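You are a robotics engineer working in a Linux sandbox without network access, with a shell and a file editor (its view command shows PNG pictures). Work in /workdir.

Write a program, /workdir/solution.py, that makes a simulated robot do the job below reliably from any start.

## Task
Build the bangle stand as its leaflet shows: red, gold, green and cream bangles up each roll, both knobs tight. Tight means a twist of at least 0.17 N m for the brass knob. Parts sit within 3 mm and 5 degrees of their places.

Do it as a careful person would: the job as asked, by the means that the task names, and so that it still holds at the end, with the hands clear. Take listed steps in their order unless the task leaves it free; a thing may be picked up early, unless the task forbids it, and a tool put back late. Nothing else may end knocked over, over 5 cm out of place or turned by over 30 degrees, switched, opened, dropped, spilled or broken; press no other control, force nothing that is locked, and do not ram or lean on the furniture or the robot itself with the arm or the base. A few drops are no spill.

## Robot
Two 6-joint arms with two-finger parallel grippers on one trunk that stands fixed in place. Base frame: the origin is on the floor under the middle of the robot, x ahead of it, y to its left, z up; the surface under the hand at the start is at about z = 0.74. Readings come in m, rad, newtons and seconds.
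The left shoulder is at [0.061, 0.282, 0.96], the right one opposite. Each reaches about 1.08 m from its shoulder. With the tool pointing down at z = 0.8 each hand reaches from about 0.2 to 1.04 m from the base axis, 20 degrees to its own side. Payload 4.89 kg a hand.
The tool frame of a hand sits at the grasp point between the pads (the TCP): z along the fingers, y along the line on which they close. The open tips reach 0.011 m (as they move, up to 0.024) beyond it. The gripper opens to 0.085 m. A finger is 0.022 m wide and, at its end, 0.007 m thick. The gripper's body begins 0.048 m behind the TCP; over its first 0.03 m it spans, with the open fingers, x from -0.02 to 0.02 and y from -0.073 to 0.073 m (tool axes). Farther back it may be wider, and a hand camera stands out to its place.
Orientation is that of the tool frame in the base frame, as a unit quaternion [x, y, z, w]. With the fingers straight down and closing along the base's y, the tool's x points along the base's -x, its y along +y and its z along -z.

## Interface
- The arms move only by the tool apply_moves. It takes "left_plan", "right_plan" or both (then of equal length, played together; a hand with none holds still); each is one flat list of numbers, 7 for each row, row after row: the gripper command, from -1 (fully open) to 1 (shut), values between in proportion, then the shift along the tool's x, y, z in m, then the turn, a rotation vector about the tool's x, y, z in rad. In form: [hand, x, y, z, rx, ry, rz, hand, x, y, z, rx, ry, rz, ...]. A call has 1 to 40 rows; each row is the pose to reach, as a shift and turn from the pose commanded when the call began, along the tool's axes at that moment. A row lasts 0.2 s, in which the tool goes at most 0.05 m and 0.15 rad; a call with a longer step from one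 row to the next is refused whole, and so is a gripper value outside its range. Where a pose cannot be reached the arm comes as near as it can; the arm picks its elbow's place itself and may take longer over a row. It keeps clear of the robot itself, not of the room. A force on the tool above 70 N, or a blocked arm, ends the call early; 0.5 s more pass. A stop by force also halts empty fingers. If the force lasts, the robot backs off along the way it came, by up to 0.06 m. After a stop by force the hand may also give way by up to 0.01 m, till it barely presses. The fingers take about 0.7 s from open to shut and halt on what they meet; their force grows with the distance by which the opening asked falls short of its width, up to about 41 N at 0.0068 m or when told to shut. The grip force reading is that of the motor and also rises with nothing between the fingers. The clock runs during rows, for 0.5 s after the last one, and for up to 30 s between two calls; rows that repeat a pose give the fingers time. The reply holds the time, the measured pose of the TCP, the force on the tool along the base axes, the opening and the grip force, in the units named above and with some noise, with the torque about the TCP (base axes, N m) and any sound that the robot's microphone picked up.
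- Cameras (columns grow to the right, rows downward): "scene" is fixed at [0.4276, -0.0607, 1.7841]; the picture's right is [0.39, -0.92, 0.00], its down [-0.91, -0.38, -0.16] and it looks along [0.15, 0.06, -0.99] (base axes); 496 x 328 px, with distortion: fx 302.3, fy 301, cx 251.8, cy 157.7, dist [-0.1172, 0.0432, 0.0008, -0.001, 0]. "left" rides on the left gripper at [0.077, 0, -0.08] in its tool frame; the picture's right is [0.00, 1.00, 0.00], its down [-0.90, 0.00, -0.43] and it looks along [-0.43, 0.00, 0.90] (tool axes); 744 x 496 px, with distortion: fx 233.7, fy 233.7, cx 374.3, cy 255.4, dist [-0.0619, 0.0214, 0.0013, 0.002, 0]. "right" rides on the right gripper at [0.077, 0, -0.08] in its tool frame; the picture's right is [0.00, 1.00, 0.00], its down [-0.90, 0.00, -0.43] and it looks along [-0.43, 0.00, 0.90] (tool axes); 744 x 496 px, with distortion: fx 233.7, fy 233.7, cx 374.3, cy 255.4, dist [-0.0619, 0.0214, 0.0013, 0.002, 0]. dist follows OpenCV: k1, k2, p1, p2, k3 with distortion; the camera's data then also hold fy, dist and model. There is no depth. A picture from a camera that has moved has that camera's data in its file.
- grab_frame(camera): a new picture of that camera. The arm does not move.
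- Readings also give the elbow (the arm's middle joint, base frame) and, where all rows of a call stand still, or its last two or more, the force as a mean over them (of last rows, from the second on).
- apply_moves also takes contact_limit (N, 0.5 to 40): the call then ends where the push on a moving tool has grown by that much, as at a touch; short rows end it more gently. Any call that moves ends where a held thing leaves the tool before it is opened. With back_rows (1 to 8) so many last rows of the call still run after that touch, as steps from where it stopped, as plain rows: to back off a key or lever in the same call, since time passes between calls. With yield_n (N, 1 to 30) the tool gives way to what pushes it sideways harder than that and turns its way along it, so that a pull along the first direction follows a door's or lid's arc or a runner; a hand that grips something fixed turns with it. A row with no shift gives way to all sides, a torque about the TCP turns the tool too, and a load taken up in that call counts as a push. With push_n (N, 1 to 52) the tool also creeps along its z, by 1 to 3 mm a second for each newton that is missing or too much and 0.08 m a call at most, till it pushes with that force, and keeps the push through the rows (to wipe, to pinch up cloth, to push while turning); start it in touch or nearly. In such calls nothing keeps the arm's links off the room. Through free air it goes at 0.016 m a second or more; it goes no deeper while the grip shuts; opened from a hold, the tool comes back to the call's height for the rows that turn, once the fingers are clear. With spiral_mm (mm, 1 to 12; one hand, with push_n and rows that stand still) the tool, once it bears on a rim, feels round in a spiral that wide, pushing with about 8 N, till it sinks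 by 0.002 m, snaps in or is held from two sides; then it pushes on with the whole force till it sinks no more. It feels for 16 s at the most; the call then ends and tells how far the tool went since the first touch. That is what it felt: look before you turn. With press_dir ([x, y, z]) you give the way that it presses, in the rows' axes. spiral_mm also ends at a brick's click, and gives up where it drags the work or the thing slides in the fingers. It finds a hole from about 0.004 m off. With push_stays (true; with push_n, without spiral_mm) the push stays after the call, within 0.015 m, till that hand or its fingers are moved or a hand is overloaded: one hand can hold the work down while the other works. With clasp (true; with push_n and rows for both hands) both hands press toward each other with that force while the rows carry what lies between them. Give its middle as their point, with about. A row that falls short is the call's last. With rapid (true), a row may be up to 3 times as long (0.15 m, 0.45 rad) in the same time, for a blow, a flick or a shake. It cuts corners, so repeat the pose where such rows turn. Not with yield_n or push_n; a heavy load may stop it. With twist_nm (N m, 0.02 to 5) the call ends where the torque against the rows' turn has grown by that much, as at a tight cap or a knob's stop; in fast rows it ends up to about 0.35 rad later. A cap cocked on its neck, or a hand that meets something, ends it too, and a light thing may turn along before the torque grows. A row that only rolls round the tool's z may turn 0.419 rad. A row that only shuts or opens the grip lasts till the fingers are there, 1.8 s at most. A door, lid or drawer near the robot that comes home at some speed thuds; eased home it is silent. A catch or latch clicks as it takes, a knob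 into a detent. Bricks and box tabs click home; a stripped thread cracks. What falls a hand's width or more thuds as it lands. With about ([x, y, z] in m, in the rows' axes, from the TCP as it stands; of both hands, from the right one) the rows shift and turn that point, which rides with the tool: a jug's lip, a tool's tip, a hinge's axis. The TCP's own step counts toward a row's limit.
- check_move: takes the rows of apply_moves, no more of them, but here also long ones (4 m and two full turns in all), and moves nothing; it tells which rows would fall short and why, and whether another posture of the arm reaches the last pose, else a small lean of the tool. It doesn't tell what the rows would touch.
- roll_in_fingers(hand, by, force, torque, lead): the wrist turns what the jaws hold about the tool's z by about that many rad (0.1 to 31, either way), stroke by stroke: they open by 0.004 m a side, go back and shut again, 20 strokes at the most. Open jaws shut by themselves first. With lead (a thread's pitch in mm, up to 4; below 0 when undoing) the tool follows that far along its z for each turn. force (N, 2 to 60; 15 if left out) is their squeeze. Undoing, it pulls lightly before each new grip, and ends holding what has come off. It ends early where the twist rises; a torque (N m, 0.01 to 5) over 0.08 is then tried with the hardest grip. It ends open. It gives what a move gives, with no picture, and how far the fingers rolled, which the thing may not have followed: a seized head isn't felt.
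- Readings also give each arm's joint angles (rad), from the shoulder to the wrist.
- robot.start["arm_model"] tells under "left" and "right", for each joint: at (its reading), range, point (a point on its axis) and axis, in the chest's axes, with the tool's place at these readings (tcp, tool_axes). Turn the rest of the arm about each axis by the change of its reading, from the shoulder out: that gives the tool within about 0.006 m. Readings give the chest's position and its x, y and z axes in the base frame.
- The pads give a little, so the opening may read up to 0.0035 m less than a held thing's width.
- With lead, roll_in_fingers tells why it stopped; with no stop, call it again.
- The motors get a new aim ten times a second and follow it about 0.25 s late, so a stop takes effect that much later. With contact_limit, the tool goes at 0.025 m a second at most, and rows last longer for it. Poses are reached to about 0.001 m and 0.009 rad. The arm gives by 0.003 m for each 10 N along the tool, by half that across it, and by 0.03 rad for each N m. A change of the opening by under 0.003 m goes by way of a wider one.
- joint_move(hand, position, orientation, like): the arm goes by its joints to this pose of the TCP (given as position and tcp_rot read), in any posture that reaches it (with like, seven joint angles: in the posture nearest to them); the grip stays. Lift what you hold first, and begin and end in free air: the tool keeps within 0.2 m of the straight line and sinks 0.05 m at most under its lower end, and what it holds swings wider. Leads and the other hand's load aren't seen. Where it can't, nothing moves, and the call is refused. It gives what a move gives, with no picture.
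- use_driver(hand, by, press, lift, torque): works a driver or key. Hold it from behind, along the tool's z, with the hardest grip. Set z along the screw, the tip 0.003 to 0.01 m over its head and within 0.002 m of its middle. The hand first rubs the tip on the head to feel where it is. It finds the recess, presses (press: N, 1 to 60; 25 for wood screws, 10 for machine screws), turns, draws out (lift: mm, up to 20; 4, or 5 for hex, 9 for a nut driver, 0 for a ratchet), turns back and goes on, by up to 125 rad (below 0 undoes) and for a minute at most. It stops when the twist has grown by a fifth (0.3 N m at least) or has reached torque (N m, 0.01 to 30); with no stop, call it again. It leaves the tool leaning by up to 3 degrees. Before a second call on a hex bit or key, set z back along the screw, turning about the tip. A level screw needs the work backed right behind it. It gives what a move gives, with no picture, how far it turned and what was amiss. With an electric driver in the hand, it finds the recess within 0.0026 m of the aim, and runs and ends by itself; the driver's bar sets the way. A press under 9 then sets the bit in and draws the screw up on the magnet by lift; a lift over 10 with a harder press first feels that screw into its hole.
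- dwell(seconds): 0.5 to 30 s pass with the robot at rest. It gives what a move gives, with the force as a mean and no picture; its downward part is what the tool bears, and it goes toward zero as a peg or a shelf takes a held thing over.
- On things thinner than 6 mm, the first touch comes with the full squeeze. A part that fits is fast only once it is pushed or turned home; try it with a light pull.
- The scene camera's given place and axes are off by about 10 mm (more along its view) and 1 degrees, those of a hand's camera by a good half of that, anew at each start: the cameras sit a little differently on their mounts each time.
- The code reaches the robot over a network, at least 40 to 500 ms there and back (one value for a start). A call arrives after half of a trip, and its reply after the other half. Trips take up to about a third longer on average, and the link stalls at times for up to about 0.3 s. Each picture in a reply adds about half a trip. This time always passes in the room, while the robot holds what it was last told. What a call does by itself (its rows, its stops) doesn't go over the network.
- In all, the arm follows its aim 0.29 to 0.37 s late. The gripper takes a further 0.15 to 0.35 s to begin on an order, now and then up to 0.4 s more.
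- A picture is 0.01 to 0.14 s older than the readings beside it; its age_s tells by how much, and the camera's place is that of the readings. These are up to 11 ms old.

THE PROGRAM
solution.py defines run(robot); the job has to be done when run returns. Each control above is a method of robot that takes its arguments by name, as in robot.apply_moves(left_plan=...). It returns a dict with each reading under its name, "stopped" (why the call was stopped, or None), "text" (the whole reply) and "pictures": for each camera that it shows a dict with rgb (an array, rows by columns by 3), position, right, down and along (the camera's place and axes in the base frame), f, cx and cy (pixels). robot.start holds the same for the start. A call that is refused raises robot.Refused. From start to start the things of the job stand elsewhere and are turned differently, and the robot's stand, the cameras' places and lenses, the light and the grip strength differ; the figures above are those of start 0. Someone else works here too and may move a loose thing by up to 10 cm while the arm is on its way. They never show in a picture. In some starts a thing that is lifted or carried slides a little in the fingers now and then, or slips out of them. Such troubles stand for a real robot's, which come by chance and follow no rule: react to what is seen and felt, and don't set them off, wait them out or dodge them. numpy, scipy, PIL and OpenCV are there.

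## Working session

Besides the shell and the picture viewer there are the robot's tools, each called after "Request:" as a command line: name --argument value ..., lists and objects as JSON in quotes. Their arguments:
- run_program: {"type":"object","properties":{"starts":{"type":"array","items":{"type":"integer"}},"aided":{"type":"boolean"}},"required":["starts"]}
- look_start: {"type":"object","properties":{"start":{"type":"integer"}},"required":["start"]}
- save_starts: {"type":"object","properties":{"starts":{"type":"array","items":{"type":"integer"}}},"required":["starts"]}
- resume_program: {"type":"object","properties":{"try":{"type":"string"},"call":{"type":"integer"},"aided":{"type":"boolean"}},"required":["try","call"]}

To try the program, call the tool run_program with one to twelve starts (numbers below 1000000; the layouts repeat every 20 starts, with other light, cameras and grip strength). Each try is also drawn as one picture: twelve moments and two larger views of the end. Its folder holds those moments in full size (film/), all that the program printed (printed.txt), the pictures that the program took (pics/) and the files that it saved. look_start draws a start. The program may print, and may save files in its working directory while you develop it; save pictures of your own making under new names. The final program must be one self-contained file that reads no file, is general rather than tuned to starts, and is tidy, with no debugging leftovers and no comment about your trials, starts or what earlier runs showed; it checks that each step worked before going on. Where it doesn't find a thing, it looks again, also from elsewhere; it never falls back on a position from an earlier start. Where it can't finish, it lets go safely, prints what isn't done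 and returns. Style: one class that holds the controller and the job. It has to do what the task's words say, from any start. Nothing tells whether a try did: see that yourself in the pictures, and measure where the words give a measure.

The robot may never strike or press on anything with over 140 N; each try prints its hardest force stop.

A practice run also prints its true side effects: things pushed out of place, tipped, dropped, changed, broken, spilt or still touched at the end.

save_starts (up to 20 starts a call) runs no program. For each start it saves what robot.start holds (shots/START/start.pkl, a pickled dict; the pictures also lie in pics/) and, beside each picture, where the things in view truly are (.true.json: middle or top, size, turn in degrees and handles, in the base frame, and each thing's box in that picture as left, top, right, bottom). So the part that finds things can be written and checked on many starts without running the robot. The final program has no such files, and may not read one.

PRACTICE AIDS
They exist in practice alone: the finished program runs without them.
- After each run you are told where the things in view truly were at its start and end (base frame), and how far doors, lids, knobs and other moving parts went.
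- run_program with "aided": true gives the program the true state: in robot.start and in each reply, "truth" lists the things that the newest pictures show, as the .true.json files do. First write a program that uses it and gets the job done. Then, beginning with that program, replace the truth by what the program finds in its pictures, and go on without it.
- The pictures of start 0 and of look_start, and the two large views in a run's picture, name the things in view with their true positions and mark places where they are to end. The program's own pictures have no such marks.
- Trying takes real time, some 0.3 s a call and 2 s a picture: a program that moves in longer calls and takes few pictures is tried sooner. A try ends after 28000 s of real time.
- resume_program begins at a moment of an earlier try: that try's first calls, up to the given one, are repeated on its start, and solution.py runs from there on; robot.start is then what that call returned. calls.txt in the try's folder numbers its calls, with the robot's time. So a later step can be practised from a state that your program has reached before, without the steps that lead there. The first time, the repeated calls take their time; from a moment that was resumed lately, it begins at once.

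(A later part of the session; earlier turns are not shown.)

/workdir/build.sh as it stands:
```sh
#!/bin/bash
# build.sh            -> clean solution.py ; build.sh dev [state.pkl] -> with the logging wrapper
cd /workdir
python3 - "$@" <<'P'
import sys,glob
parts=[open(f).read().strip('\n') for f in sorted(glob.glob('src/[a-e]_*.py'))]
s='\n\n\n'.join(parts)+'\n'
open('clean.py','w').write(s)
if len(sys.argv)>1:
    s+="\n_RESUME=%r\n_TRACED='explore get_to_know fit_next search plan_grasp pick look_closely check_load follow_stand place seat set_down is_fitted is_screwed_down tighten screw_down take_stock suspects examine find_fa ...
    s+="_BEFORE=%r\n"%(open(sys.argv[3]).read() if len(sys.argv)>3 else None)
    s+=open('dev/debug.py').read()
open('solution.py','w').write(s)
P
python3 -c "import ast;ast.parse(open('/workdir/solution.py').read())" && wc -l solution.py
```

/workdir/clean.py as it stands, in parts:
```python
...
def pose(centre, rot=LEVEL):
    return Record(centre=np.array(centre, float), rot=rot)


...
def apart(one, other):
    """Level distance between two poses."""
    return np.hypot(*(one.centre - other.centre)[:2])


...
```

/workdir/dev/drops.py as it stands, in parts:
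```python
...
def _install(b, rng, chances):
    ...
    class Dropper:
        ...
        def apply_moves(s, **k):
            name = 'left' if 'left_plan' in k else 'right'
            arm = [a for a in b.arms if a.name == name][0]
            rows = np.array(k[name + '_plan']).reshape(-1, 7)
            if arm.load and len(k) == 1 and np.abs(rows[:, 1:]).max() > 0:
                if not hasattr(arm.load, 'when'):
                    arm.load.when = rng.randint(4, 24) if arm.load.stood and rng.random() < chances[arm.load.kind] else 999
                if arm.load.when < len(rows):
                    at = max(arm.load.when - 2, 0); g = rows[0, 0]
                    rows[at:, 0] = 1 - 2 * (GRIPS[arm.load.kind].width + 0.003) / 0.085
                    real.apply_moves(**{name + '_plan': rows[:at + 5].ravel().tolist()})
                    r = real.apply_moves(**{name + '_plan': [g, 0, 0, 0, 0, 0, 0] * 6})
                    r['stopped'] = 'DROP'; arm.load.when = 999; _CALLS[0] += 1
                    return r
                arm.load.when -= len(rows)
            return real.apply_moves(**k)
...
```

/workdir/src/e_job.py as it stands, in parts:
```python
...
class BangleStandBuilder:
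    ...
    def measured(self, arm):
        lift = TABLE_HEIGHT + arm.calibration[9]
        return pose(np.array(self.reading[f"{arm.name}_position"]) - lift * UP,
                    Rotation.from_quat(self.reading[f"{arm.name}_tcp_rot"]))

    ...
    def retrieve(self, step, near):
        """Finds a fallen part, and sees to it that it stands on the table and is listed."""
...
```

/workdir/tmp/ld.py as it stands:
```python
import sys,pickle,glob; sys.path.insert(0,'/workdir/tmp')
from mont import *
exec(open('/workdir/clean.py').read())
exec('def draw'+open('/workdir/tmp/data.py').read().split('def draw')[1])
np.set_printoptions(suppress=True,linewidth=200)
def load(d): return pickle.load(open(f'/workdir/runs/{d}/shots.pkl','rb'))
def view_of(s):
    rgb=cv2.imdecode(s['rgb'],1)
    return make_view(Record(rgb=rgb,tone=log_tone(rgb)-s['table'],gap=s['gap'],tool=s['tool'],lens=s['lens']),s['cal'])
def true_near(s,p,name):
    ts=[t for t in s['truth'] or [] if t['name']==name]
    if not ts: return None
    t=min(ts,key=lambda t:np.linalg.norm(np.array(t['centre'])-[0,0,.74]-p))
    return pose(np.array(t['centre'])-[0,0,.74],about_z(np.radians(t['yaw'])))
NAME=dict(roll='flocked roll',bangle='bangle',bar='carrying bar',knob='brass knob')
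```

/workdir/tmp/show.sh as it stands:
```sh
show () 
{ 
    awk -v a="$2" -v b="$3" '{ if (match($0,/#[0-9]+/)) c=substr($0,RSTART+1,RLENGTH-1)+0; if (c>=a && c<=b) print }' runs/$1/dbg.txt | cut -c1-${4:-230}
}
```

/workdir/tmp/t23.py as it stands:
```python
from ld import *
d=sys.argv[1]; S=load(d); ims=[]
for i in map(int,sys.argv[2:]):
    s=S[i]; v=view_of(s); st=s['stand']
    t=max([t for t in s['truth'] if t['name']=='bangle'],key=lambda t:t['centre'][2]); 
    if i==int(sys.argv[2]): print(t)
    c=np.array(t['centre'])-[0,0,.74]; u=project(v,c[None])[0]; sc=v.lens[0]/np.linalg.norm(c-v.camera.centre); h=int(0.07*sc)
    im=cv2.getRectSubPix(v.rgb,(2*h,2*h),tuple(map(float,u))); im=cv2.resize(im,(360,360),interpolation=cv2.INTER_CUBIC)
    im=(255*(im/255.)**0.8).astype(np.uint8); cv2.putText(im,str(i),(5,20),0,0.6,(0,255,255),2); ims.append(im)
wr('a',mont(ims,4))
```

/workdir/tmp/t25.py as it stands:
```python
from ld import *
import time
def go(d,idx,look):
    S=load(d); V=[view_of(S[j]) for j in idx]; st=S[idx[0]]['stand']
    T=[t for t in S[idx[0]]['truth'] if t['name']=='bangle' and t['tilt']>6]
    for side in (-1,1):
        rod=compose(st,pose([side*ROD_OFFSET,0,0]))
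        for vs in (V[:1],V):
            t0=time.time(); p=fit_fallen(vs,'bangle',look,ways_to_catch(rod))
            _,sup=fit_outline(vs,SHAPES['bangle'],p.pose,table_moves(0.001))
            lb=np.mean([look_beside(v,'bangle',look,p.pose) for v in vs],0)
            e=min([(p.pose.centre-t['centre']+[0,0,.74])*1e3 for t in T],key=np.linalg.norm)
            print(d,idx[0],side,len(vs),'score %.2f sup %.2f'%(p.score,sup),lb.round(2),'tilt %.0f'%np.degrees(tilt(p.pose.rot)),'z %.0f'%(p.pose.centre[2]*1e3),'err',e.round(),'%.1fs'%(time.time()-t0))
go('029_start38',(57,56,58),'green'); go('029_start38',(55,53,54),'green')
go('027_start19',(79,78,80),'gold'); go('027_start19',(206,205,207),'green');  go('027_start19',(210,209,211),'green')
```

```bash
cd /workdir; sed -n 174,180p runs/029_start38/calls.txt | cut -c1-150; echo 'b.to_do = b.to_do[:2]' > dev/b3.py; ./build.sh dev /workdir/runs/029_start38/state_0176.pkl dev/b3.py
```

```text
174 385.9 s apply_moves
175 388.1 s apply_moves
176 388.5 s grab_frame
177 391.1 s apply_moves
178 392.8 s apply_moves
179 396.3 s apply_moves
180 396.8 s grab_frame
1656 solution.py
```

Request:
resume_program --try "029_start38" --call 176 --aided true

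```text
start 38: the program ran to its end; ended at 495 s after 48 calls; force stops 0; side effects: none; picture: runs/030_start38/film.png
truly, at the start (base frame, m): granite base middle [0.649, 0.026, 0.802], turned -97.0 degrees; bangle middle [0.561, 0.215, 0.747], turned -145.0 degrees; bangle middle [0.48, -0.112, 0.747], turned -101.0 degrees; bangle middle [0.535, -0.234, 0.747], turned -144.0 degrees; bangle middle [0.663, 0.21, 0.747], turned 73.0 degrees; bangle middle [0.454, 0.224, 0.747], turned 149.0 degrees; bangle middle [0.828, -0.287, 0.747], turned 76.0 degrees; bangle middle [0.8, -0.023, 0.747], turned 26.0 degrees; bangle middle [0.58, 0.335, 0.747], turned -124.0 degrees; flocked roll middle [0.487, 0.125, 0.779], turned 165.0 degrees; flocked roll middle [0.509, 0.005, 0.779], turned -23.0 degrees; carrying bar middle [0.721, -0.192, 0.746], turned 87.0 degrees; brass knob middle [0.807, 0.122, 0.751], turned -120.0 degrees; brass knob middle [0.805, -0.125, 0.751], turned 90.0 degrees; duster middle [0.633, 0.484, 0.746], its own corners [[0.551, 0.399, 0.744], [0.711, 0.405, 0.741], [0.699, 0.563, 0.743], [0.545, 0.558, 0.741]], 80% lying open; leg clamp middle [0.62, -0.405, 0.744], turned 0.0 degrees
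truly, at the end (base frame, m): granite base middle [0.649, 0.026, 0.802], turned -97.0 degrees; bangle middle [0.655, 0.078, 0.769], turned -151.0 degrees; bangle middle [0.642, -0.026, 0.769], turned -103.0 degrees; bangle middle [0.642, -0.026, 0.783], turned -145.0 degrees; bangle middle [0.656, 0.077, 0.783], turned 77.0 degrees; bangle middle [0.655, 0.078, 0.797], turned -169.0 degrees; bangle middle [0.641, -0.026, 0.797], turned 162.0 degrees; bangle middle [0.8, -0.023, 0.747], turned 26.0 degrees; bangle middle [0.58, 0.335, 0.747], turned -124.0 degrees; flocked roll middle [0.655, 0.077, 0.801], turned 164.0 degrees; flocked roll middle [0.642, -0.027, 0.801], turned -24.0 degrees; carrying bar middle [0.721, -0.192, 0.746], turned 87.0 degrees; brass knob middle [0.807, 0.122, 0.751], turned -120.0 degrees; brass knob middle [0.805, -0.125, 0.751], turned 90.0 degrees; desk board middle [0.46, -0.565, 0.755], turned -90.0 degrees; leg clamp middle [0.62, -0.457, 0.744], turned 0.0 degrees
cpu 3 clock 494.7 left 0
```

```bash
cd /workdir; cat > dev/b3.py <<'EOF'
b.loose = [p for p in b.loose if apart(p.pose, pose([0.828, -0.287, 0])) > 0.01]
for arm in b.arms: arm.aim = b.measured(arm); arm.gap = min(0.085, round(b.reading[arm.name + '_finger_gap'], 3))
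b.arms[1].parked = False
b.to_do = b.to_do[:1]
b.retrieve(b.to_do[0], b.arms[1].aim.centre)
EOF
./build.sh dev /workdir/runs/029_start38/state_0176.pkl dev/b3.py
```

```text
1656 solution.py
```

Request:
resume_program --try "029_start38" --call 190 --aided true

```text
start 38: the program ran to its end; ended at 1295 s after 346 calls; force stops 0; side effects: none; picture: runs/031_start38/film.png
truly, at the start (base frame, m): granite base middle [0.649, 0.026, 0.802], turned -97.0 degrees; bangle middle [0.561, 0.215, 0.747], turned -145.0 degrees; bangle middle [0.48, -0.112, 0.747], turned -101.0 degrees; bangle middle [0.535, -0.234, 0.747], turned -144.0 degrees; bangle middle [0.663, 0.21, 0.747], turned 73.0 degrees; bangle middle [0.454, 0.224, 0.747], turned 149.0 degrees; bangle middle [0.828, -0.287, 0.747], turned 76.0 degrees; bangle middle [0.8, -0.023, 0.747], turned 26.0 degrees; bangle middle [0.58, 0.335, 0.747], turned -124.0 degrees; flocked roll middle [0.487, 0.125, 0.779], turned 165.0 degrees; flocked roll middle [0.509, 0.005, 0.779], turned -23.0 degrees; carrying bar middle [0.721, -0.192, 0.746], turned 87.0 degrees; brass knob middle [0.807, 0.122, 0.751], turned -120.0 degrees; brass knob middle [0.805, -0.125, 0.751], turned 90.0 degrees; duster middle [0.633, 0.484, 0.746], its own corners [[0.551, 0.399, 0.744], [0.711, 0.405, 0.741], [0.699, 0.563, 0.743], [0.545, 0.558, 0.741]], 80% lying open; leg clamp middle [0.62, -0.405, 0.744], turned 0.0 degrees
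truly, at the end (base frame, m): granite base middle [0.649, 0.026, 0.802], turned -97.0 degrees; bangle middle [0.655, 0.078, 0.769], turned -150.0 degrees; bangle middle [0.642, -0.026, 0.769], turned -103.0 degrees; bangle middle [0.643, -0.025, 0.783], turned -144.0 degrees; bangle middle [0.656, 0.077, 0.783], turned 77.0 degrees; bangle middle [0.642, -0.024, 0.811], turned -178.0 degrees; bangle middle [0.644, -0.028, 0.797], turned 145.0 degrees; bangle middle [0.8, -0.023, 0.747], turned 26.0 degrees; bangle middle [0.58, 0.335, 0.747], turned -124.0 degrees; flocked roll middle [0.655, 0.077, 0.801], turned 164.0 degrees; flocked roll middle [0.643, -0.026, 0.801], turned -24.0 degrees; carrying bar middle [0.721, -0.192, 0.746], turned 87.0 degrees; brass knob middle [0.807, 0.122, 0.751], turned -120.0 degrees; brass knob middle [0.805, -0.125, 0.751], turned 90.0 degrees; desk board middle [0.46, -0.565, 0.755], turned -90.0 degrees; leg clamp middle [0.62, -0.457, 0.744], turned 0.0 degrees
cpu 155 clock 1294.5 left 0
```

```bash
cd /workdir; source tmp/show.sh; show 031_start38 0 40 190 | grep -v -E "\. fallen|suspects" | head -70
```

```text
> retrieve {kind=bangle colour=green height=0.057 side=-1} [0.642, -0.024, 0.163]
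  > find_fallen {kind=bangle colour=green height=0.057 side=-1} [0.642, -0.024, 0.163]
    #1 t=424.5 apply r n=4  p=[641.2, -25.4, 213.6] F=[-0.4, 0.7, -0.9] T=[0.01, 0.01, 0.01] gap=0.0748 0.0  
    #2 t=427.7 apply r n=11  p=[659.3, -22.8, 280.0] F=[-0.6, 0.1, -0.1] T=[0.01, 0.01, -0.02] gap=0.0748 0.1  
    #3 picture 0
    > examine {kind=bangle colour=green height=0.057 side=-1} [0.638, -0.025, 0.088]
      #4 t=436.6 apply r n=12  p=[622.3, 4.2, 179.7] F=[0.3, 0.7, -0.3] T=[0.02, -0.03, 0.02] gap=0.0748 0.1  
      #5 picture 1
      #6 t=439.1 apply r n=4  p=[622.6, 3.2, 215.0] F=[-0.8, -0.3, -0.1] T=[0.02, 0.02, 0.01] gap=0.0748 0.0  
      #7 t=442.5 apply r n=12  p=[606.9, -22.3, 179.4] F=[-0.3, 1.1, -0.1] T=[-0.01, 0.02, -0.01] gap=0.0748 0.1  
      #8 picture 2
      #9 t=445.0 apply r n=4  p=[607.1, -23.6, 216.1] F=[-0.4, -0.2, 0.1] T=[0.0, 0.02, -0.02] gap=0.0748 0.2  
      #10 t=448.4 apply r n=12  p=[623.9, -56.3, 178.4] F=[-1.3, 0.6, 0.2] T=[-0.01, -0.04, -0.01] gap=0.0748 0.1  
      #11 picture 3
    < examine = None
    #12 t=475.5 apply r n=4  p=[623.7, -56.2, 214.2] F=[-0.3, 0.0, -0.3] T=[0.01, 0.01, -0.02] gap=0.0748 0.1  
    #13 t=478.8 apply r n=11  p=[497.5, -198.8, 301.4] F=[0.6, -0.2, -0.5] T=[-0.01, -0.02, 0.03] gap=0.0748 0.1  
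    #14 picture 4
    > examine {kind=bangle colour=green height=0.057 side=-1} [0.671, 0.0, 0.026]
      #15 t=486.1 apply r n=10  p=[420.9, -449.2, 307.8] F=[-0.4, 0.3, 0.4] T=[0.01, -0.02, 0.01] gap=0.0748 0.1  
      #16 t=490.8 apply l n=18  p=[658.5, 32.5, 178.0] F=[0.3, 0.6, 0.1] T=[-0.02, 0.0, -0.02] gap=0.0754 0.1  
      #17 picture 5
      #18 t=493.2 apply l n=4  p=[656.8, 33.0, 217.0] F=[-0.3, 0.0, 0.6] T=[0.0, 0.0, -0.01] gap=0.0754 0.1  
      #19 t=496.8 apply l n=12  p=[637.8, -0.8, 181.6] F=[-0.4, -1.1, -0.3] T=[0.0, 0.02, 0.0] gap=0.0754 0.2  
      #20 picture 6
      #21 t=499.2 apply l n=4  p=[637.1, -3.2, 215.6] F=[0.5, -0.8, 0.4] T=[0.02, -0.03, 0.01] gap=0.0754 0.1  
      #22 t=502.7 apply l n=12  p=[658.4, -27.9, 180.5] F=[-0.7, -0.2, 0.7] T=[0.02, 0.02, 0.01] gap=0.0754 0.1  
      #23 picture 7
    < examine = None
    #24 t=516.5 apply l n=4  p=[657.7, -27.4, 217.2] F=[0.3, 0.4, -0.2] T=[-0.01, 0.03, 0.01] gap=0.0754 0.0  
    #25 t=521.1 apply l n=18  p=[419.6, 447.0, 310.9] F=[-0.9, 0.0, -1.0] T=[-0.01, 0.01, 0.0] gap=0.0754 0.1  
    #26 t=525.3 apply r n=15  p=[818.4, -269.6, 301.0] F=[0.0, -0.3, 0.7] T=[0.0, -0.01, -0.02] gap=0.0748 0.0  
    #27 picture 8
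    #28 t=542.4 apply r n=12  p=[625.1, -0.4, 299.7] F=[-0.8, -0.6, -0.6] T=[0.02, -0.01, -0.02] gap=0.0748 0.0  
    #29 picture 9
    #30 t=552.0 apply r n=14  p=[625.7, -422.8, 299.7] F=[0.0, -0.2, 0.8] T=[0.05, -0.01, -0.02] gap=0.0748 0.1  
    #31 picture 10
    #32 t=556.7 apply r n=15  p=[793.6, 0.2, 297.7] F=[-0.1, 0.3, -1.2] T=[-0.02, 0.0, -0.01] gap=0.0748 0.0  
    #33 picture 11
    #34 t=566.9 apply r n=17  p=[377.7, -305.5, 302.4] F=[-0.4, -0.2, -0.6] T=[0.01, -0.01, -0.01] gap=0.0748 0.1  
    #35 picture 12
    #36 t=570.7 apply r n=7  p=[420.7, -448.4, 309.7] F=[0.0, 0.4, -0.4] T=[0.02, 0.03, 0.0] gap=0.0748 0.0  
    #37 t=573.9 apply l n=10  p=[497.2, 203.0, 301.1] F=[-0.3, 0.0, 0.3] T=[-0.05, 0.02, -0.03] gap=0.0754 0.1  
    #38 picture 13
    > examine {kind=bangle colour=green height=0.057 side=-1} [0.681, 0.501, 0.026]
      #39 t=581.1 apply l n=14  p=[668.0, 527.3, 180.9] F=[0.4, -0.1, 1.0] T=[0.02, -0.01, -0.03] gap=0.0754 0.0  
      #40 picture 14
```

```bash
cd /workdir; source tmp/show.sh; show 031_start38 3 11 170 | grep -E "\. fallen|> suspects"; python3 tmp/rec.py 031 | sed 's/| #[0-9]* p[0-9]* examine = None/x/g' | cut -c1-260
```

```text
    > suspects [view] {kind=bangle colour=green height=0.057 side=-1} [0.592, -0.027, 0.352] 0.32
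      . fallen {kind=bangle pose=P(645.4 -21.6 26.5|133.5 45.0 0.0) score=0.401}
      . fallen {kind=bangle pose=P(462.7 265.5 31.2|64.0 90.0 0.0) score=0.03219}
      . fallen {kind=bangle pose=P(642.1 -28.3 48.5|-175.6 45.0 0.0) score=0.5978}
      . fallen {kind=bangle pose=P(638.2 -25.0 88.0|179.0 45.8 0.0) score=0.5974}
      . fallen {kind=bangle pose=P(647.9 70.3 88.0|-66.4 45.8 -0.0) score=0}
      > suspects [view, view, view] {kind=bangle colour=green height=0.057 side=-1} [0.638, -0.025, 0.088] 0.05
        . fallen {kind=bangle pose=P(656.3 -27.6 31.2|168.3 41.9 -13.1) score=0.1386}
        . fallen {kind=bangle pose=P(607.7 -29.6 36.5|169.8 89.2 -7.4) score=0.1067}
        . fallen {kind=bangle pose=P(645.0 -26.6 45.2|85.5 10.9 -4.1) score=0.1998}
        . fallen {kind=bangle pose=P(615.3 -44.8 51.4|75.2 85.2 84.7) score=0.05384}
        . fallen {kind=bangle pose=P(633.7 -20.6 88.2|137.0 45.9 5.6) score=0.1293}
== 031_start38
 x x x x | #66 p24 find_fallen = None | #83 p28 seat = False | #91 p29 seat = False | #99 p30 seat = False | #107 p31 seat = False | #115 p32 seat = False | #121 p33 seat = False | #127 p34 seat = False
     #145 p39 bangle at [499, 51, 8] tilt 4 score 0.90 | true bangle err [-0, 0, 1] tilt 0 | #167 p43 seat = False | #175 p44 seat = False | #181 p45 seat = False | #189 p46 seat = False | #193 p47 seat = False | #200 p48 seat = False | #208 p49 seat = False
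     #226 p54 bangle at [500, 49, 7] tilt 3 score 0.90 | true bangle err [-0, 0, 0] tilt 0 | #243 p58 seat = False | #250 p59 seat = False | #259 p60 seat = False | #268 p61 seat = False | #273 p62 seat = False | #278 p63 seat = False | #288 p64 seat = False
     #306 p69 bangle at [500, 51, 7] tilt 4 score 0.88 | true bangle err [-0, -0, 0] tilt 0 | #326 p73 seat = False | #333 p74 seat = False
 #334 green SLIP p=[643.8, -25.2, 156.7] | #335 p75 check_load = False
```

```bash
cd /workdir/tmp; sed -i '/^go(/d' t25.py; cp t25.py t25b.py; echo "go('031_start38',(2,1,3),'green'); go('031_start38',(0,2,3),'green'); go('031_start38',(6,5,7),'green')" >> t25b.py; python3 t25b.py; python3 t23.py 031_start38 0 1 2 3
```

```text
{'name': 'bangle', 'centre': [0.643, -0.028, 0.797], 'size': [0.063, 0.061, 0.014], 'yaw': 144.0, 'tilt': 0, 'foot_top_z': [0.79, 0.804]}Traceback (most recent call last):
  File "/workdir/tmp/t25b.py", line 14, in <module>
    go('031_start38',(2,1,3),'green'); go('031_start38',(0,2,3),'green'); go('031_start38',(6,5,7),'green')
    ~~^^^^^^^^^^^^^^^^^^^^^^^^^^^^^^^
  File "/workdir/tmp/t25b.py", line 12, in go
    e=min([(p.pose.centre-t['centre']+[0,0,.74])*1e3 for t in T],key=np.linalg.norm)
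ValueError: min() iterable argument is empty
```

View /workdir/tmp/a.png

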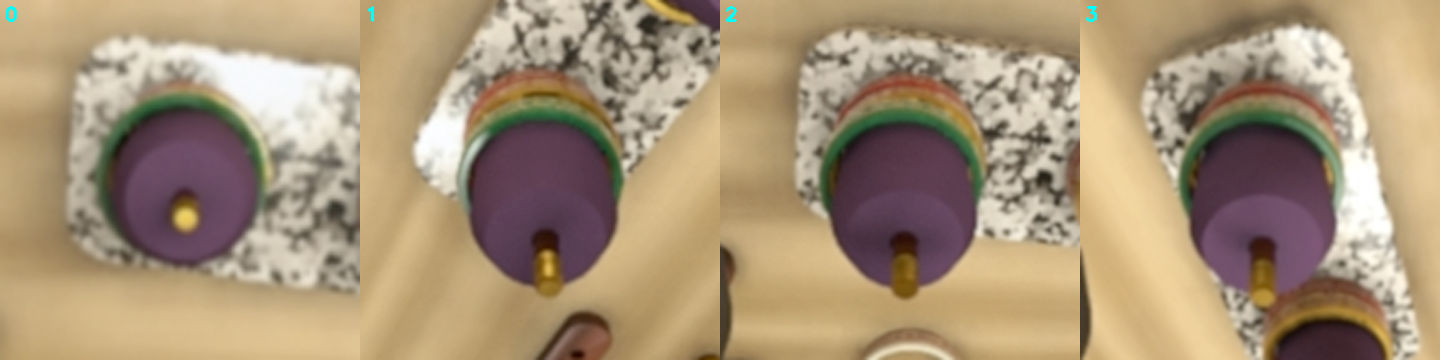

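```bash
cd /workdir; python3 - <<'EOF'
s=open('dev/drops.py').read()
s=s.replace("""                    arm.load.when = rng.randint(4, 24) if arm.load.stood and rng.random() < chances[arm.load.kind] else 999
""","""                    arm.load.when = 999; arm.load.calls = 0
                    arm.load.doomed = arm.load.stood and rng.random() < chances[arm.load.kind]
                arm.load.calls += 1
                if arm.load.doomed and arm.load.calls == 2: arm.load.when = max(len(rows) - rng.randint(1, 5), 2)
""")
open('dev/drops2.py','w').write(s)
open('dev/b4.py','w').write("SEED=1; CHANCES=dict(roll=0.5,bangle=0.4,bar=0.6,knob=0.5)\n"+s)
EOF
./build.sh dev - dev/b4.py
```

```text
1656 solution.py
```

Request:
run_program --starts '[40,41,42,43]' --aided true

```text
start 40: the program ran to its end; ended at 1424 s after 649 calls; force stops 0; side effects: none; picture: runs/032_start40/film.png
truly, at the start (base frame, m): granite base middle [0.681, 0.056, 0.802], turned -85.0 degrees; bangle middle [0.429, 0.21, 0.747], turned -108.0 degrees; bangle middle [0.712, -0.156, 0.747], turned 144.0 degrees; bangle middle [0.774, -0.299, 0.747], turned 118.0 degrees; bangle middle [0.792, -0.05, 0.747], turned 94.0 degrees; bangle middle [0.679, 0.283, 0.747], turned 172.0 degrees; bangle middle [0.562, -0.263, 0.747], turned 33.0 degrees; bangle middle [0.552, 0.131, 0.747], turned -78.0 degrees; bangle middle [0.8, 0.14, 0.747], turned -110.0 degrees; flocked roll middle [0.539, 0.264, 0.779], turned 170.0 degrees; flocked roll middle [0.816, -0.157, 0.779], turned 10.0 degrees; carrying bar middle [0.533, -0.031, 0.746], turned -110.0 degrees; brass knob middle [0.783, 0.304, 0.751], turned 158.0 degrees; brass knob middle [0.561, -0.15, 0.751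], turned 160.0 degrees; clamp screw middle [0.67, -0.405, 0.754], turned 90.0 degrees; clamp screw middle [0.67, -0.435, 0.754], turned 90.0 degrees
truly, at the end (base frame, m): granite base middle [0.681, 0.056, 0.802], turned -85.0 degrees; bangle middle [0.676, 0.107, 0.769], turned -101.0 degrees; bangle middle [0.686, 0.004, 0.769], turned 145.0 degrees; bangle middle [0.678, 0.107, 0.783], turned -137.0 degrees; bangle middle [0.686, 0.004, 0.783], turned 79.0 degrees; bangle middle [0.677, 0.109, 0.797], turned -151.0 degrees; bangle middle [0.686, 0.003, 0.797], turned 32.0 degrees; bangle middle [0.677, 0.109, 0.811], turned -78.0 degrees; bangle middle [0.685, 0.005, 0.811], turned -82.0 degrees; flocked roll middle [0.677, 0.108, 0.801], turned 143.0 degrees; flocked roll middle [0.686, 0.004, 0.801], turned 8.0 degrees; carrying bar middle [0.569, -0.032, 0.754], turned 75.0 degrees; brass knob middle [0.783, 0.304, 0.751], turned 158.0 degrees; brass knob middle [0.561, -0.15, 0.751], turned 160.0 degrees; desk board middle [0.46, -0.565, 0.755], turned -90.0 degrees; leg clamp middle [0.62, -0.457, 0.744], turned 0.0 degrees
Stopped: no bar was found. Not done: bar, knob, knob
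cpu 188 clock 1424.4 left 3

start 41: the program ran to its end; ended at 2032 s after 872 calls; force stops 0; side effects: bg roll0 was dropped, not set down; bg roll1 was dropped, not set down; picture: runs/032_start41/film.png
truly, at the start (base frame, m): granite base middle [0.629, -0.04, 0.802], turned -99.0 degrees; bangle middle [0.594, 0.231, 0.747], turned -93.0 degrees; bangle middle [0.46, -0.169, 0.747], turned -122.0 degrees; bangle middle [0.582, -0.256, 0.747], turned 35.0 degrees; bangle middle [0.613, 0.131, 0.747], turned 156.0 degrees; bangle middle [0.505, 0.186, 0.747], turned 62.0 degrees; bangle middle [0.754, -0.098, 0.747], turned 98.0 degrees; bangle middle [0.737, -0.28, 0.747], turned -20.0 degrees; bangle middle [0.883, 0.262, 0.747], turned 31.0 degrees; flocked roll middle [0.764, 0.12, 0.779], turned 92.0 degrees; flocked roll middle [0.775, -0.015, 0.779], turned -109.0 degrees; carrying bar middle [0.458, -0.021, 0.746], turned -38.0 degrees; brass knob middle [0.722, 0.207, 0.751], turned -29.0 degrees; brass knob middle [0.551, -0.412, 0.751], turned -25.0 degrees; rag tray middle [0.75, 0.38, 0.757], turned -90.0 degrees; duster middle [0.583, 0.384, 0.746], its own corners [[0.501, 0.299, 0.744], [0.661, 0.305, 0.741], [0.649, 0.463, 0.743], [0.495, 0.458, 0.741]], 80% lying open
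truly, at the end (base frame, m): granite base middle [0.629, -0.04, 0.802], turned -99.0 degrees; bangle middle [0.638, 0.011, 0.769], turned -148.0 degrees; bangle middle [0.621, -0.091, 0.769], turned -166.0 degrees; bangle middle [0.62, -0.092, 0.783], turned -137.0 degrees; bangle middle [0.638, 0.011, 0.783], turned 142.0 degrees; bangle middle [0.638, 0.011, 0.797], turned 103.0 degrees; bangle middle [0.621, -0.091, 0.797], turned 179.0 degrees; bangle middle [0.619, -0.091, 0.811], turned 85.0 degrees; bangle middle [0.637, 0.011, 0.811], turned 31.0 degrees; flocked roll middle [0.621, -0.091, 0.801], turned 77.0 degrees; flocked roll middle [0.637, 0.011, 0.801], turned 154.0 degrees; carrying bar middle [0.629, -0.04, 0.846], turned 81.0 degrees; brass knob middle [0.638, 0.012, 0.87], turned -138.0 degrees; brass knob middle [0.621, -0.091, 0.87], turned 76.0 degrees; leg clamp middle [0.57, -0.505, 0.744], turned 0.0 degrees; duster middle [0.584, 0.388, 0.744], its own corners [[0.501, 0.3, 0.744], [0.661, 0.308, 0.742], [0.661, 0.468, 0.743], [0.489, 0.458, 0.741]], 86% lying open
cpu 307 clock 2032.1 left 0

start 42: the program ran to its end; ended at 2260 s after 1142 calls; force stops 0; side effects: bg knob0 was dropped, not set down; bg knob1 was dropped, not set down; picture: runs/032_start42/film.png
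truly, at the start (base frame, m): granite base middle [0.535, -0.07, 0.802], turned 2.0 degrees; bangle middle [0.588, 0.172, 0.747], turned 79.0 degrees; bangle middle [0.75, -0.465, 0.747], turned -92.0 degrees; bangle middle [0.462, -0.36, 0.747], turned 93.0 degrees; bangle middle [0.319, 0.007, 0.747], turned 112.0 degrees; bangle middle [0.402, 0.189, 0.747], turned -8.0 degrees; bangle middle [0.592, -0.403, 0.747], turned 71.0 degrees; bangle middle [0.542, -0.209, 0.747], turned -173.0 degrees; bangle middle [0.578, 0.079, 0.747], turned -10.0 degrees; flocked roll middle [0.707, -0.115, 0.779], turned -95.0 degrees; flocked roll middle [0.628, -0.226, 0.779], turned -132.0 degrees; carrying bar middle [0.409, -0.219, 0.746], turned 91.0 degrees; brass knob middle [0.682, 0.192, 0.751], turned -158.0 degrees; brass knob middle [0.349, -0.265, 0.751], turned 106.0 degrees; clamp screw middle [0.57, -0.555, 0.754], turned 90.0 degrees; leg clamp middle [0.52, -0.555, 0.744], turned 0.0 degrees
truly, at the end (base frame, m): granite base middle [0.535, -0.07, 0.802], turned 2.0 degrees; bangle middle [0.587, -0.069, 0.769], turned 36.0 degrees; bangle middle [0.483, -0.073, 0.769], turned -51.0 degrees; bangle middle [0.587, -0.066, 0.783], turned 53.0 degrees; bangle middle [0.483, -0.072, 0.783], turned 111.0 degrees; bangle middle [0.587, -0.069, 0.797], turned -35.0 degrees; bangle middle [0.484, -0.072, 0.797], turned -99.0 degrees; bangle middle [0.482, -0.072, 0.811], turned -174.0 degrees; bangle middle [0.587, -0.069, 0.811], turned -9.0 degrees; flocked roll middle [0.484, -0.073, 0.801], turned -96.0 degrees; flocked roll middle [0.587, -0.068, 0.801], turned -132.0 degrees; carrying bar middle [0.536, -0.071, 0.846], turned -178.0 degrees; brass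 knob middle [0.27, -0.531, 0.754], turned 92.0 degrees; brass knob middle [0.483, -0.072, 0.87], turned -15.0 degrees; sleeved shaft middle [0.5, 0.519, 0.746], turned -88.0 degrees; socket handle middle [0.555, 0.502, 0.751], turned 87.0 degrees
Stopped: the knob could not be fitted. Not done: knob
cpu 180 clock 2259.5 left 1

start 43: the program ran to its end; ended at 3630 s after 1346 calls; force stops 0; side effects: bg roll0 was dropped, not set down; bg knob1 was dropped, not set down; picture: runs/032_start43/film.png
truly, at the start (base frame, m): granite base middle [0.639, 0.024, 0.802], turned -101.0 degrees; bangle middle [0.598, 0.262, 0.747], turned -16.0 degrees; bangle middle [0.59, -0.144, 0.747], turned 86.0 degrees; bangle middle [0.653, -0.354, 0.747], turned 168.0 degrees; bangle middle [0.771, -0.081, 0.747], turned 94.0 degrees; bangle middle [0.44, 0.056, 0.747], turned -141.0 degrees; bangle middle [0.678, -0.265, 0.747], turned 168.0 degrees; bangle middle [0.554, -0.289, 0.747], turned -180.0 degrees; bangle middle [0.416, 0.206, 0.747], turned -76.0 degrees; flocked roll middle [0.762, 0.087, 0.779], turned -158.0 degrees; flocked roll middle [0.805, -0.266, 0.779], turned 164.0 degrees; carrying bar middle [0.462, -0.113, 0.746], turned 33.0 degrees; brass knob middle [0.759, 0.202, 0.751], turned -70.0 degrees; brass knob middle [0.791, -0.161, 0.751], turned 68.0 degrees; clamp screw middle [0.62, -0.455, 0.754], turned 90.0 degrees; clamp screw middle [0.62, -0.485, 0.754], turned 90.0 degrees
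truly, at the end (base frame, m): granite base middle [0.639, 0.024, 0.802], turned -101.0 degrees; bangle middle [0.649, 0.076, 0.769], turned -17.0 degrees; bangle middle [0.628, -0.026, 0.769], turned -13.0 degrees; bangle middle [0.649, 0.075, 0.783], turned -87.0 degrees; bangle middle [0.628, -0.026, 0.783], turned 78.0 degrees; bangle middle [0.649, 0.074, 0.797], turned -22.0 degrees; bangle middle [0.628, -0.027, 0.797], turned 141.0 degrees; bangle middle [0.629, -0.027, 0.811], turned -179.0 degrees; bangle middle [0.647, 0.077, 0.811], turned -83.0 degrees; flocked roll middle [0.649, 0.076, 0.801], turned -55.0 degrees; flocked roll middle [0.629, -0.027, 0.801], turned 150.0 degrees; carrying bar middle [0.639, 0.023, 0.846], turned -101.0 degrees; brass knob middle [0.649, 0.075, 0.87], turned 10.0 degrees; brass knob middle [0.422, -0.684, 0.753], turned 92.0 degrees; leg clamp middle [0.57, -0.455, 0.744], turned 0.0 degrees; desk board middle [0.412, -0.613, 0.755], turned -89.0 degrees
Stopped: the knob could not be fitted. Not done: knob
cpu 641 clock 3630.3 left 1
```

```bash
cd /workdir; python3 tmp/rec.py 032 | sed 's/| #[0-9]* p[0-9]* examine = None/x/g' | cut -c1-330
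```

```text
== 032_start40
 | #92 p29 pick = None | #94 p30 pick = None
 #172 gold drop p=[674.1, 106.4, 162.0]
     #193 p56 bangle at [721, 59, 28] tilt 1 score 0.74 | true bangle err [-0, -1, -1] tilt 0
     #216 p60 bangle at [481, 51, 8] tilt 1 score 0.92 | true bangle err [-1, 0, 1] tilt 0
 #230 gold drop p=[676.2, 109.2, 163.6]
 #277 green drop p=[676.5, 109.0, 160.8]
     #297 p82 bangle at [656, 272, 7] tilt 2 score 0.85 | true bangle err [-0, 0, 0] tilt 180
 #380 bar drop p=[679.7, 58.2, 215.6]
     #400 p108 bar at [569, -32, 12] tilt 89 score 0.97 | true carrying bar err [0, -0, -2] tilt 90 | #408 p108 lift_fallen = False
     #418 p112 bar at [569, -32, 12] tilt 89 score 0.96 | true carrying bar err [0, -0, -2] tilt 90 | #427 p112 lift_fallen = False
     #437 p116 bar at [569, -32, 13] tilt 89 score 0.94 | true carrying bar err [-0, -0, -1] tilt 90 | #447 p116 lift_fallen = False
     #457 p120 bar at [569, -32, 13] tilt 89 score 0.96 | true carrying bar err [0, -0, -1] tilt 90 | #465 p120 lift_fallen = False
     #475 p124 bar at [569, -32, 13] tilt 89 score 0.93 | true carrying bar err [-0, -0, -1] tilt 90 | #483 p124 lift_fallen = False
     #494 p128 bar at [569, -32, 14] tilt 89 score 0.97 | true carrying bar err [-0, -0, -0] tilt 90 | #502 p128 lift_fallen = False
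     #540 p144 bar at [569, -32, 13] tilt 89 score 0.97 | true carrying bar err [0, -0, -1] tilt 90 | #548 p144 lift_fallen = False
     #558 p148 bar at [569, -32, 14] tilt 89 score 0.95 | true carrying bar err [-0, -0, -0] tilt 90 | #568 p148 lift_fallen = False
     #578 p152 bar at [569, -32, 13] tilt 89 score 0.96 | true carrying bar err [0, -0, -1] tilt 90 | #588 p152 lift_fallen = False
     #598 p156 bar at [569, -32, 13] tilt 89 score 0.95 | true carrying bar err [0, -0, -1] tilt 90 | #605 p156 lift_fallen = False
     #616 p160 bar at [569, -32, 13] tilt 89 score 0.95 | true carrying bar err [0, -0, -1] tilt 90 | #625 p160 lift_fallen = False
     #636 p164 bar at [569, -32, 13] tilt 89 score 0.96 | true carrying bar err [0, -0, -1] tilt 90 | #646 p164 lift_fallen = False
== 032_start41
 #53 roll drop p=[635.8, 9.4, 201.9]
     #73 p28 roll at [726, 13, 26] tilt 90 score 0.94 | true flocked roll err [-0, 0, 1] tilt 90 | #80 p28 lift_fallen = False
     #90 p32 roll at [726, 13, 25] tilt 90 score 0.93 | true flocked roll err [0, 0, 0] tilt 90 | #98 p32 lift_fallen = False
     #109 p36 roll at [726, 13, 25] tilt 90 score 0.94 | true flocked roll err [0, 0, 0] tilt 90 | #117 p36 lift_fallen = False
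     #128 p40 roll at [726, 13, 26] tilt 90 score 0.94 | true flocked roll err [0, 0, 1] tilt 90 | #133 p40 lift_fallen = False
     #144 p44 roll at [726, 13, 25] tilt 90 score 0.94 | true flocked roll err [-0, 0, 0] tilt 90 | #151 p44 lift_fallen = False
     #161 p48 roll at [726, 13, 26] tilt 90 score 0.94 | true flocked roll err [-0, 0, 1] tilt 90 | #167 p48 lift_fallen = False
 #180 roll drop p=[637.6, 12.1, 200.9]
     #199 p59 roll at [726, 13, 25] tilt 90 score 0.94 | true flocked roll err [0, 0, 0] tilt 90
 #207 out of reach
     #219 p63 roll at [722, 6, 33] tilt 113 score 0.95 | true flocked roll err [-0, -0, -0] tilt 112
     #244 p67 roll at [502, 69, 25] tilt 90 score 0.98 | true flocked roll err [-0, -0, 1] tilt 90
     #270 p71 roll at [499, 76, 39] tilt 0 score 0.99 | true flocked roll err [-1, -0, 0] tilt 0 x
     #341 p95 roll at [637, 293, 25] tilt 90 score 0.96 | true flocked roll err [-0, 1, 0] tilt 90
     #367 p99 roll at [498, 71, 25] tilt 90 score 0.97 | true flocked roll err [-0, -0, 1] tilt 90
     #395 p103 roll at [500, 74, 39] tilt 0 score 0.99 | true flocked roll err [-0, -0, 0] tilt 0
 #433 red drop p=[620.2, -91.0, 165.4]
     #453 p119 bangle at [561, -81, 21] tilt 31 score 0.96 | true bangle err [0, 0, 0] tilt 30
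     #476 p123 bangle at [499, 50, 8] tilt 3 score 0.93 | true bangle err [-0, -0, 1] tilt 0
 #534 gold drop p=[631.3, 13.1, 160.1]
 #556 gold drop p=[618.6, -91.6, 159.5]
     #576 p150 bangle at [619, -101, 89] tilt 47 score 0.79 | true bangle err [-0, -0, 1] tilt 47
     #599 p154 bangle at [482, -130, 9] tilt 2 score 0.87 | true bangle err [-0, 0, 2] tilt 0 | #607 p156 pick = None | #610 p157 pick = None
 #722 cream drop p=[622.1, -93.6, 159.8]
     #742 p189 bangle at [716, -237, 7] tilt 0 score 0.93 | true bangle err [0, -0, 0] tilt 180
 #778 bar SLIP p=[458.4, -19.4, 214.8]
     #796 p205 bar at [459, -21, 6] tilt 1 score 1.00 | true carrying bar err [-1, 0, 0] tilt 0
== 032_start42
 | #47 p19 pick = None | #50 p20 pick = None
 #150 gold drop p=[482.2, -73.9, 160.7]
 #195 green drop p=[589.5, -65.9, 160.1]
     #215 p62 bangle at [584, -117, 29] tilt 50 score 0.66 | true bangle err [0, 2, -0] tilt 58
     #240 p66 bangle at [438, 73, 8] tilt 3 score 0.80 | true bangle err [-1, 0, 1] tilt 0
 #353 bar drop p=[533.6, -69.4, 163.8]
     #374 p97 bar at [531, 57, 6] tilt 1 score 0.97 | true carrying bar err [-1, -0, -0] tilt 180
 #388 bar drop p=[538.0, -71.0, 167.5]
     #410 p108 bar at [554, 27, 6] tilt 1 score 0.94 | true carrying bar err [-1, 0, 0] tilt 180
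 #446 knob drop p=[588.6, -68.2, 168.7]
     #467 p124 knob at [508, 96, 14] tilt 87 score 0.83 | true brass knob err [-0, 0, -0] tilt 90
     #490 p128 knob at [501, 50, 13] tilt 88 score 0.87 | true brass knob err [-0, 0, -0] tilt 90
     #516 p132 knob at [499, 30, 13] tilt 3 score 0.97 | true brass knob err [-1, 1, 2] tilt 0
 #531 knob drop p=[484.3, -73.0, 168.4]
     #550 p143 knob at [447, -319, 11] tilt 179 score 0.99 | true brass knob err [0, -0, -0] tilt 180
     #575 p147 knob at [501, -173, 14] tilt 89 score 0.88 | true brass knob err [0, 0, 1] tilt 90
     #599 p151 knob at [442, 30, 13] tilt 89 score 0.87 | true brass knob err [1, 0, 0] tilt 90
     #625 p155 knob at [498, 88, 13] tilt 88 score 0.86 | true brass knob err [0, -0, -0] tilt 90
     #651 p159 knob at [439, 50, 12] tilt 4 score 0.97 | true brass knob err [0, 0, 1] tilt 0
 #665 knob drop p=[484.9, -72.1, 168.7] x x x
     #724 p185 knob at [233, -50, 13] tilt 92 score 0.87 | true brass knob err [0, 0, -1] tilt 90
     #751 p189 knob at [502, -171, 13] tilt 89 score 0.95 | true brass knob err [1, 0, 2] tilt 0
     #775 p193 knob at [501, -169, 13] tilt 89 score 0.90 | true brass knob err [0, -0, -1] tilt 90
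     #802 p197 knob at [501, -173, 13] tilt 3 score 0.97 | true brass knob err [-0, -0, 2] tilt 0
 #840 knob drop p=[588.1, -68.5, 170.3]
     #859 p213 knob at [652, -217, 11] tilt 179 score 1.00 | true brass knob err [-0, 0, -0] tilt 180
     #884 p217 knob at [500, -170, 14] tilt 90 score 0.90 | true brass knob err [0, 1, -0] tilt 90
     #909 p221 knob at [522, 30, 13] tilt 90 score 0.88 | true brass knob err [0, 0, -1] tilt 90
     #936 p225 knob at [498, 51, 13] tilt 89 score 0.86 | true brass knob err [-0, 0, -1] tilt 90
     #961 p229 knob at [500, 31, 12] tilt 3 score 0.99 | true brass knob err [-0, 0, 1] tilt 0
 #975 knob drop p=[585.3, -69.2, 168.6] x x x x
     #1043 p258 knob at [271, -531, 13] tilt 86 score 0.84 | true brass knob err [1, 0, -1] tilt 90
 #1046 out of reach
 #1047 out of reach
 #1048 out of reach | #1048 p258 lift_fallen = False
     #1058 p262 knob at [271, -531, 14] tilt 86 score 0.82 | true brass knob err [1, 0, -0] tilt 90
 #1060 out of reach
 #1061 out of reach
 #1062 out of reach | #1062 p262 lift_fallen = False
     #1072 p266 knob at [271, -531, 13] tilt 86 score 0.83 | true brass knob err [1, 0, -1] tilt 90
 #1074 out of reach
 #1075 out of reach
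 #1076 out of reach | #1076 p266 lift_fallen = False
     #1086 p270 knob at [271, -531, 14] tilt 84 score 0.84 | true brass knob err [1, -0, -0] tilt 90
 #1088 out of reach
 #1089 out of reach
 #1090 out of reach | #1090 p270 lift_fallen = False
     #1100 p274 knob at [271, -531, 13] tilt 87 score 0.83 | true brass knob err [1, 0, -1] tilt 90
 #1102 out of reach
 #1103 out of reach
 #1104 out of reach | #1104 p274 lift_fallen = False
     #1114 p278 knob at [271, -531, 13] tilt 85 score 0.86 | true brass knob err [1, 0, -1] tilt 90
 #1116 out of reach
 #1117 out of reach
 #1118 out of reach | #1118 p278 lift_fallen = False
 #1119 out of reach
 #1122 out of reach
 #1124 out of reach | #1124 p280 pick = None
 #1125 out of reach
 #1127 out of reach | #1127 p281 pick = None
 #1128 out of reach
 #1130 out of reach | #1130 p282 pick = None
 #1131 out of reach
 #1133 out of reach | #1133 p283 pick = None
 #1134 out of reach
 #1136 out of reach | #1136 p284 pick = None
 #1137 out of reach
 #1139 out of reach | #1139 p285 pick = None
== 032_start43
 #54 roll drop p=[650.4, 73.9, 201.8]
     #73 p28 roll at [768, 128, 25] tilt 90 score 0.97 | true flocked roll err [0, 0, 0] tilt 90
     #99 p32 roll at [520, 129, 25] tilt 90 score 0.96 | true flocked roll err [0, -0, -0] tilt 90
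     #127 p36 roll at [521, 132, 39] tilt 0 score 1.00 | true flocked roll err [-0, -0, 0] tilt 0
 #167 roll drop p=[648.4, 74.3, 202.8]
 #211 red drop p=[628.0, -27.4, 163.8]
     #231 p64 bangle at [583, -61, 21] tilt 29 score 0.93 | true bangle err [0, 1, -0] tilt 29
     #255 p68 bangle at [498, -190, 7] tilt 2 score 0.89 | true bangle err [-0, 0, 0] tilt 0
 #324 gold drop p=[646.7, 76.4, 163.1] x
     #354 p93 bangle at [669, 34, 52] tilt 70 score 0.66 | true bangle err [1, -1, -1] tilt 110 | #362 p93 lift_fallen = False x
     #383 p101 bangle at [669, 35, 53] tilt 69 score 0.79 | true bangle err [1, -0, -0] tilt 110 | #391 p101 lift_fallen = False x
     #412 p109 bangle at [668, 35, 53] tilt 69 score 0.83 | true bangle err [0, -0, 0] tilt 110 | #417 p109 lift_fallen = False x
     #438 p117 bangle at [668, 35, 53] tilt 68 score 0.79 | true bangle err [0, -0, 0] tilt 110 | #445 p117 lift_fallen = False x
     #466 p125 bangle at [669, 35, 53] tilt 68 score 0.81 | true bangle err [1, -0, -0] tilt 110 | #474 p125 lift_fallen = False x
     #495 p133 bangle at [668, 34, 54] tilt 69 score 0.69 | true bangle err [0, -1, 1] tilt 110 | #501 p133 lift_fallen = False x x
     #559 p156 bangle at [678, 41, 35] tilt 69 score 0.66 | true bangle err [10, 6, -18] tilt 110 | #566 p156 lift_fallen = False
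     #577 p160 bangle at [708, 45, 20] tilt 26 score 0.80 | true bangle err [0, -0, -0] tilt 152
     #601 p164 bangle at [519, 111, 8] tilt 2 score 0.91 | true bangle err [0, 0, 1] tilt 180
 #663 green drop p=[653.1, 75.4, 160.6]
     #683 p185 bangle at [584, 64, 20] tilt 29 score 0.93 | true bangle err [1, -0, -1] tilt 29
     #707 p189 bangle at [498, 50, 8] tilt 3 score 0.88 | true bangle err [-1, -0, 1] tilt 0
 #721 green drop p=[650.7, 76.2, 163.1]
 #742 cream drop p=[647.8, 70.1, 165.0]
 #786 bar drop p=[640.9, 24.5, 164.0]
     #807 p217 bar at [435, 12, 6] tilt 6 score 0.97 | true carrying bar err [1, -0, -0] tilt 0
 #868 knob drop p=[627.4, -27.0, 169.3]
     #887 p238 knob at [775, -119, 11] tilt 177 score 0.99 | true brass knob err [-0, 0, -0] tilt 180
 #898 knob SLIP p=[499.8, -67.3, 95.3]
     #912 p242 knob at [497, -128, 11] tilt 179 score 1.00 | true brass knob err [-0, 0, -0] tilt 180
     #936 p246 knob at [501, -49, 14] tilt 91 score 0.90 | true brass knob err [-1, -0, 0] tilt 90
     #961 p250 knob at [498, -57, 13] tilt 3 score 0.99 | true brass knob err [0, 1, 2] tilt 0 | #965 p251 pick = None
 #978 knob drop p=[626.8, -27.0, 170.4] x x x
     #1043 p278 knob at [518, 359, 13] tilt 83 score 0.87 | true brass knob err [1, -1, -1] tilt 90
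     #1065 p282 knob at [500, 51, 13] tilt 88 score 0.90 | true brass knob err [0, 0, 0] tilt 90
     #1093 p286 knob at [502, 56, 13] tilt 3 score 1.00 | true brass knob err [0, -0, 2] tilt 0
 #1107 knob drop p=[628.2, -27.3, 168.4] x x x
     #1168 p310 knob at [419, -683, 13] tilt 81 score 0.81 | true brass knob err [2, 0, -1] tilt 49
 #1175 knob SLIP p=[426.8, -684.5, 61.3]
     #1188 p314 knob at [423, -685, 12] tilt 87 score 0.87 | true brass knob err [2, -0, -2] tilt 46 | #1197 p314 lift_fallen = False
     #1207 p318 knob at [421, -685, 12] tilt 85 score 0.80 | true brass knob err [2, -1, -2] tilt 53
 #1213 knob SLIP p=[425.4, -687.5, 38.0] | #1215 p318 lift_fallen = False
     #1225 p322 knob at [421, -685, 12] tilt 83 score 0.82 | true brass knob err [2, -1, -1] tilt 53 | #1235 p322 lift_fallen = False
     #1245 p326 knob at [419, -681, 13] tilt 100 score 0.83 | true brass knob err [2, 2, 0] tilt 60 | #1253 p326 lift_fallen = False
     #1264 p330 knob at [419, -681, 13] tilt 100 score 0.80 | true brass knob err [1, 2, -0] tilt 59 | #1272 p330 lift_fallen = False | #1287 p336 pick = None | #1301 p342 pick = None | #1323 p352 pick = None | #1343 p360 pick = None
```

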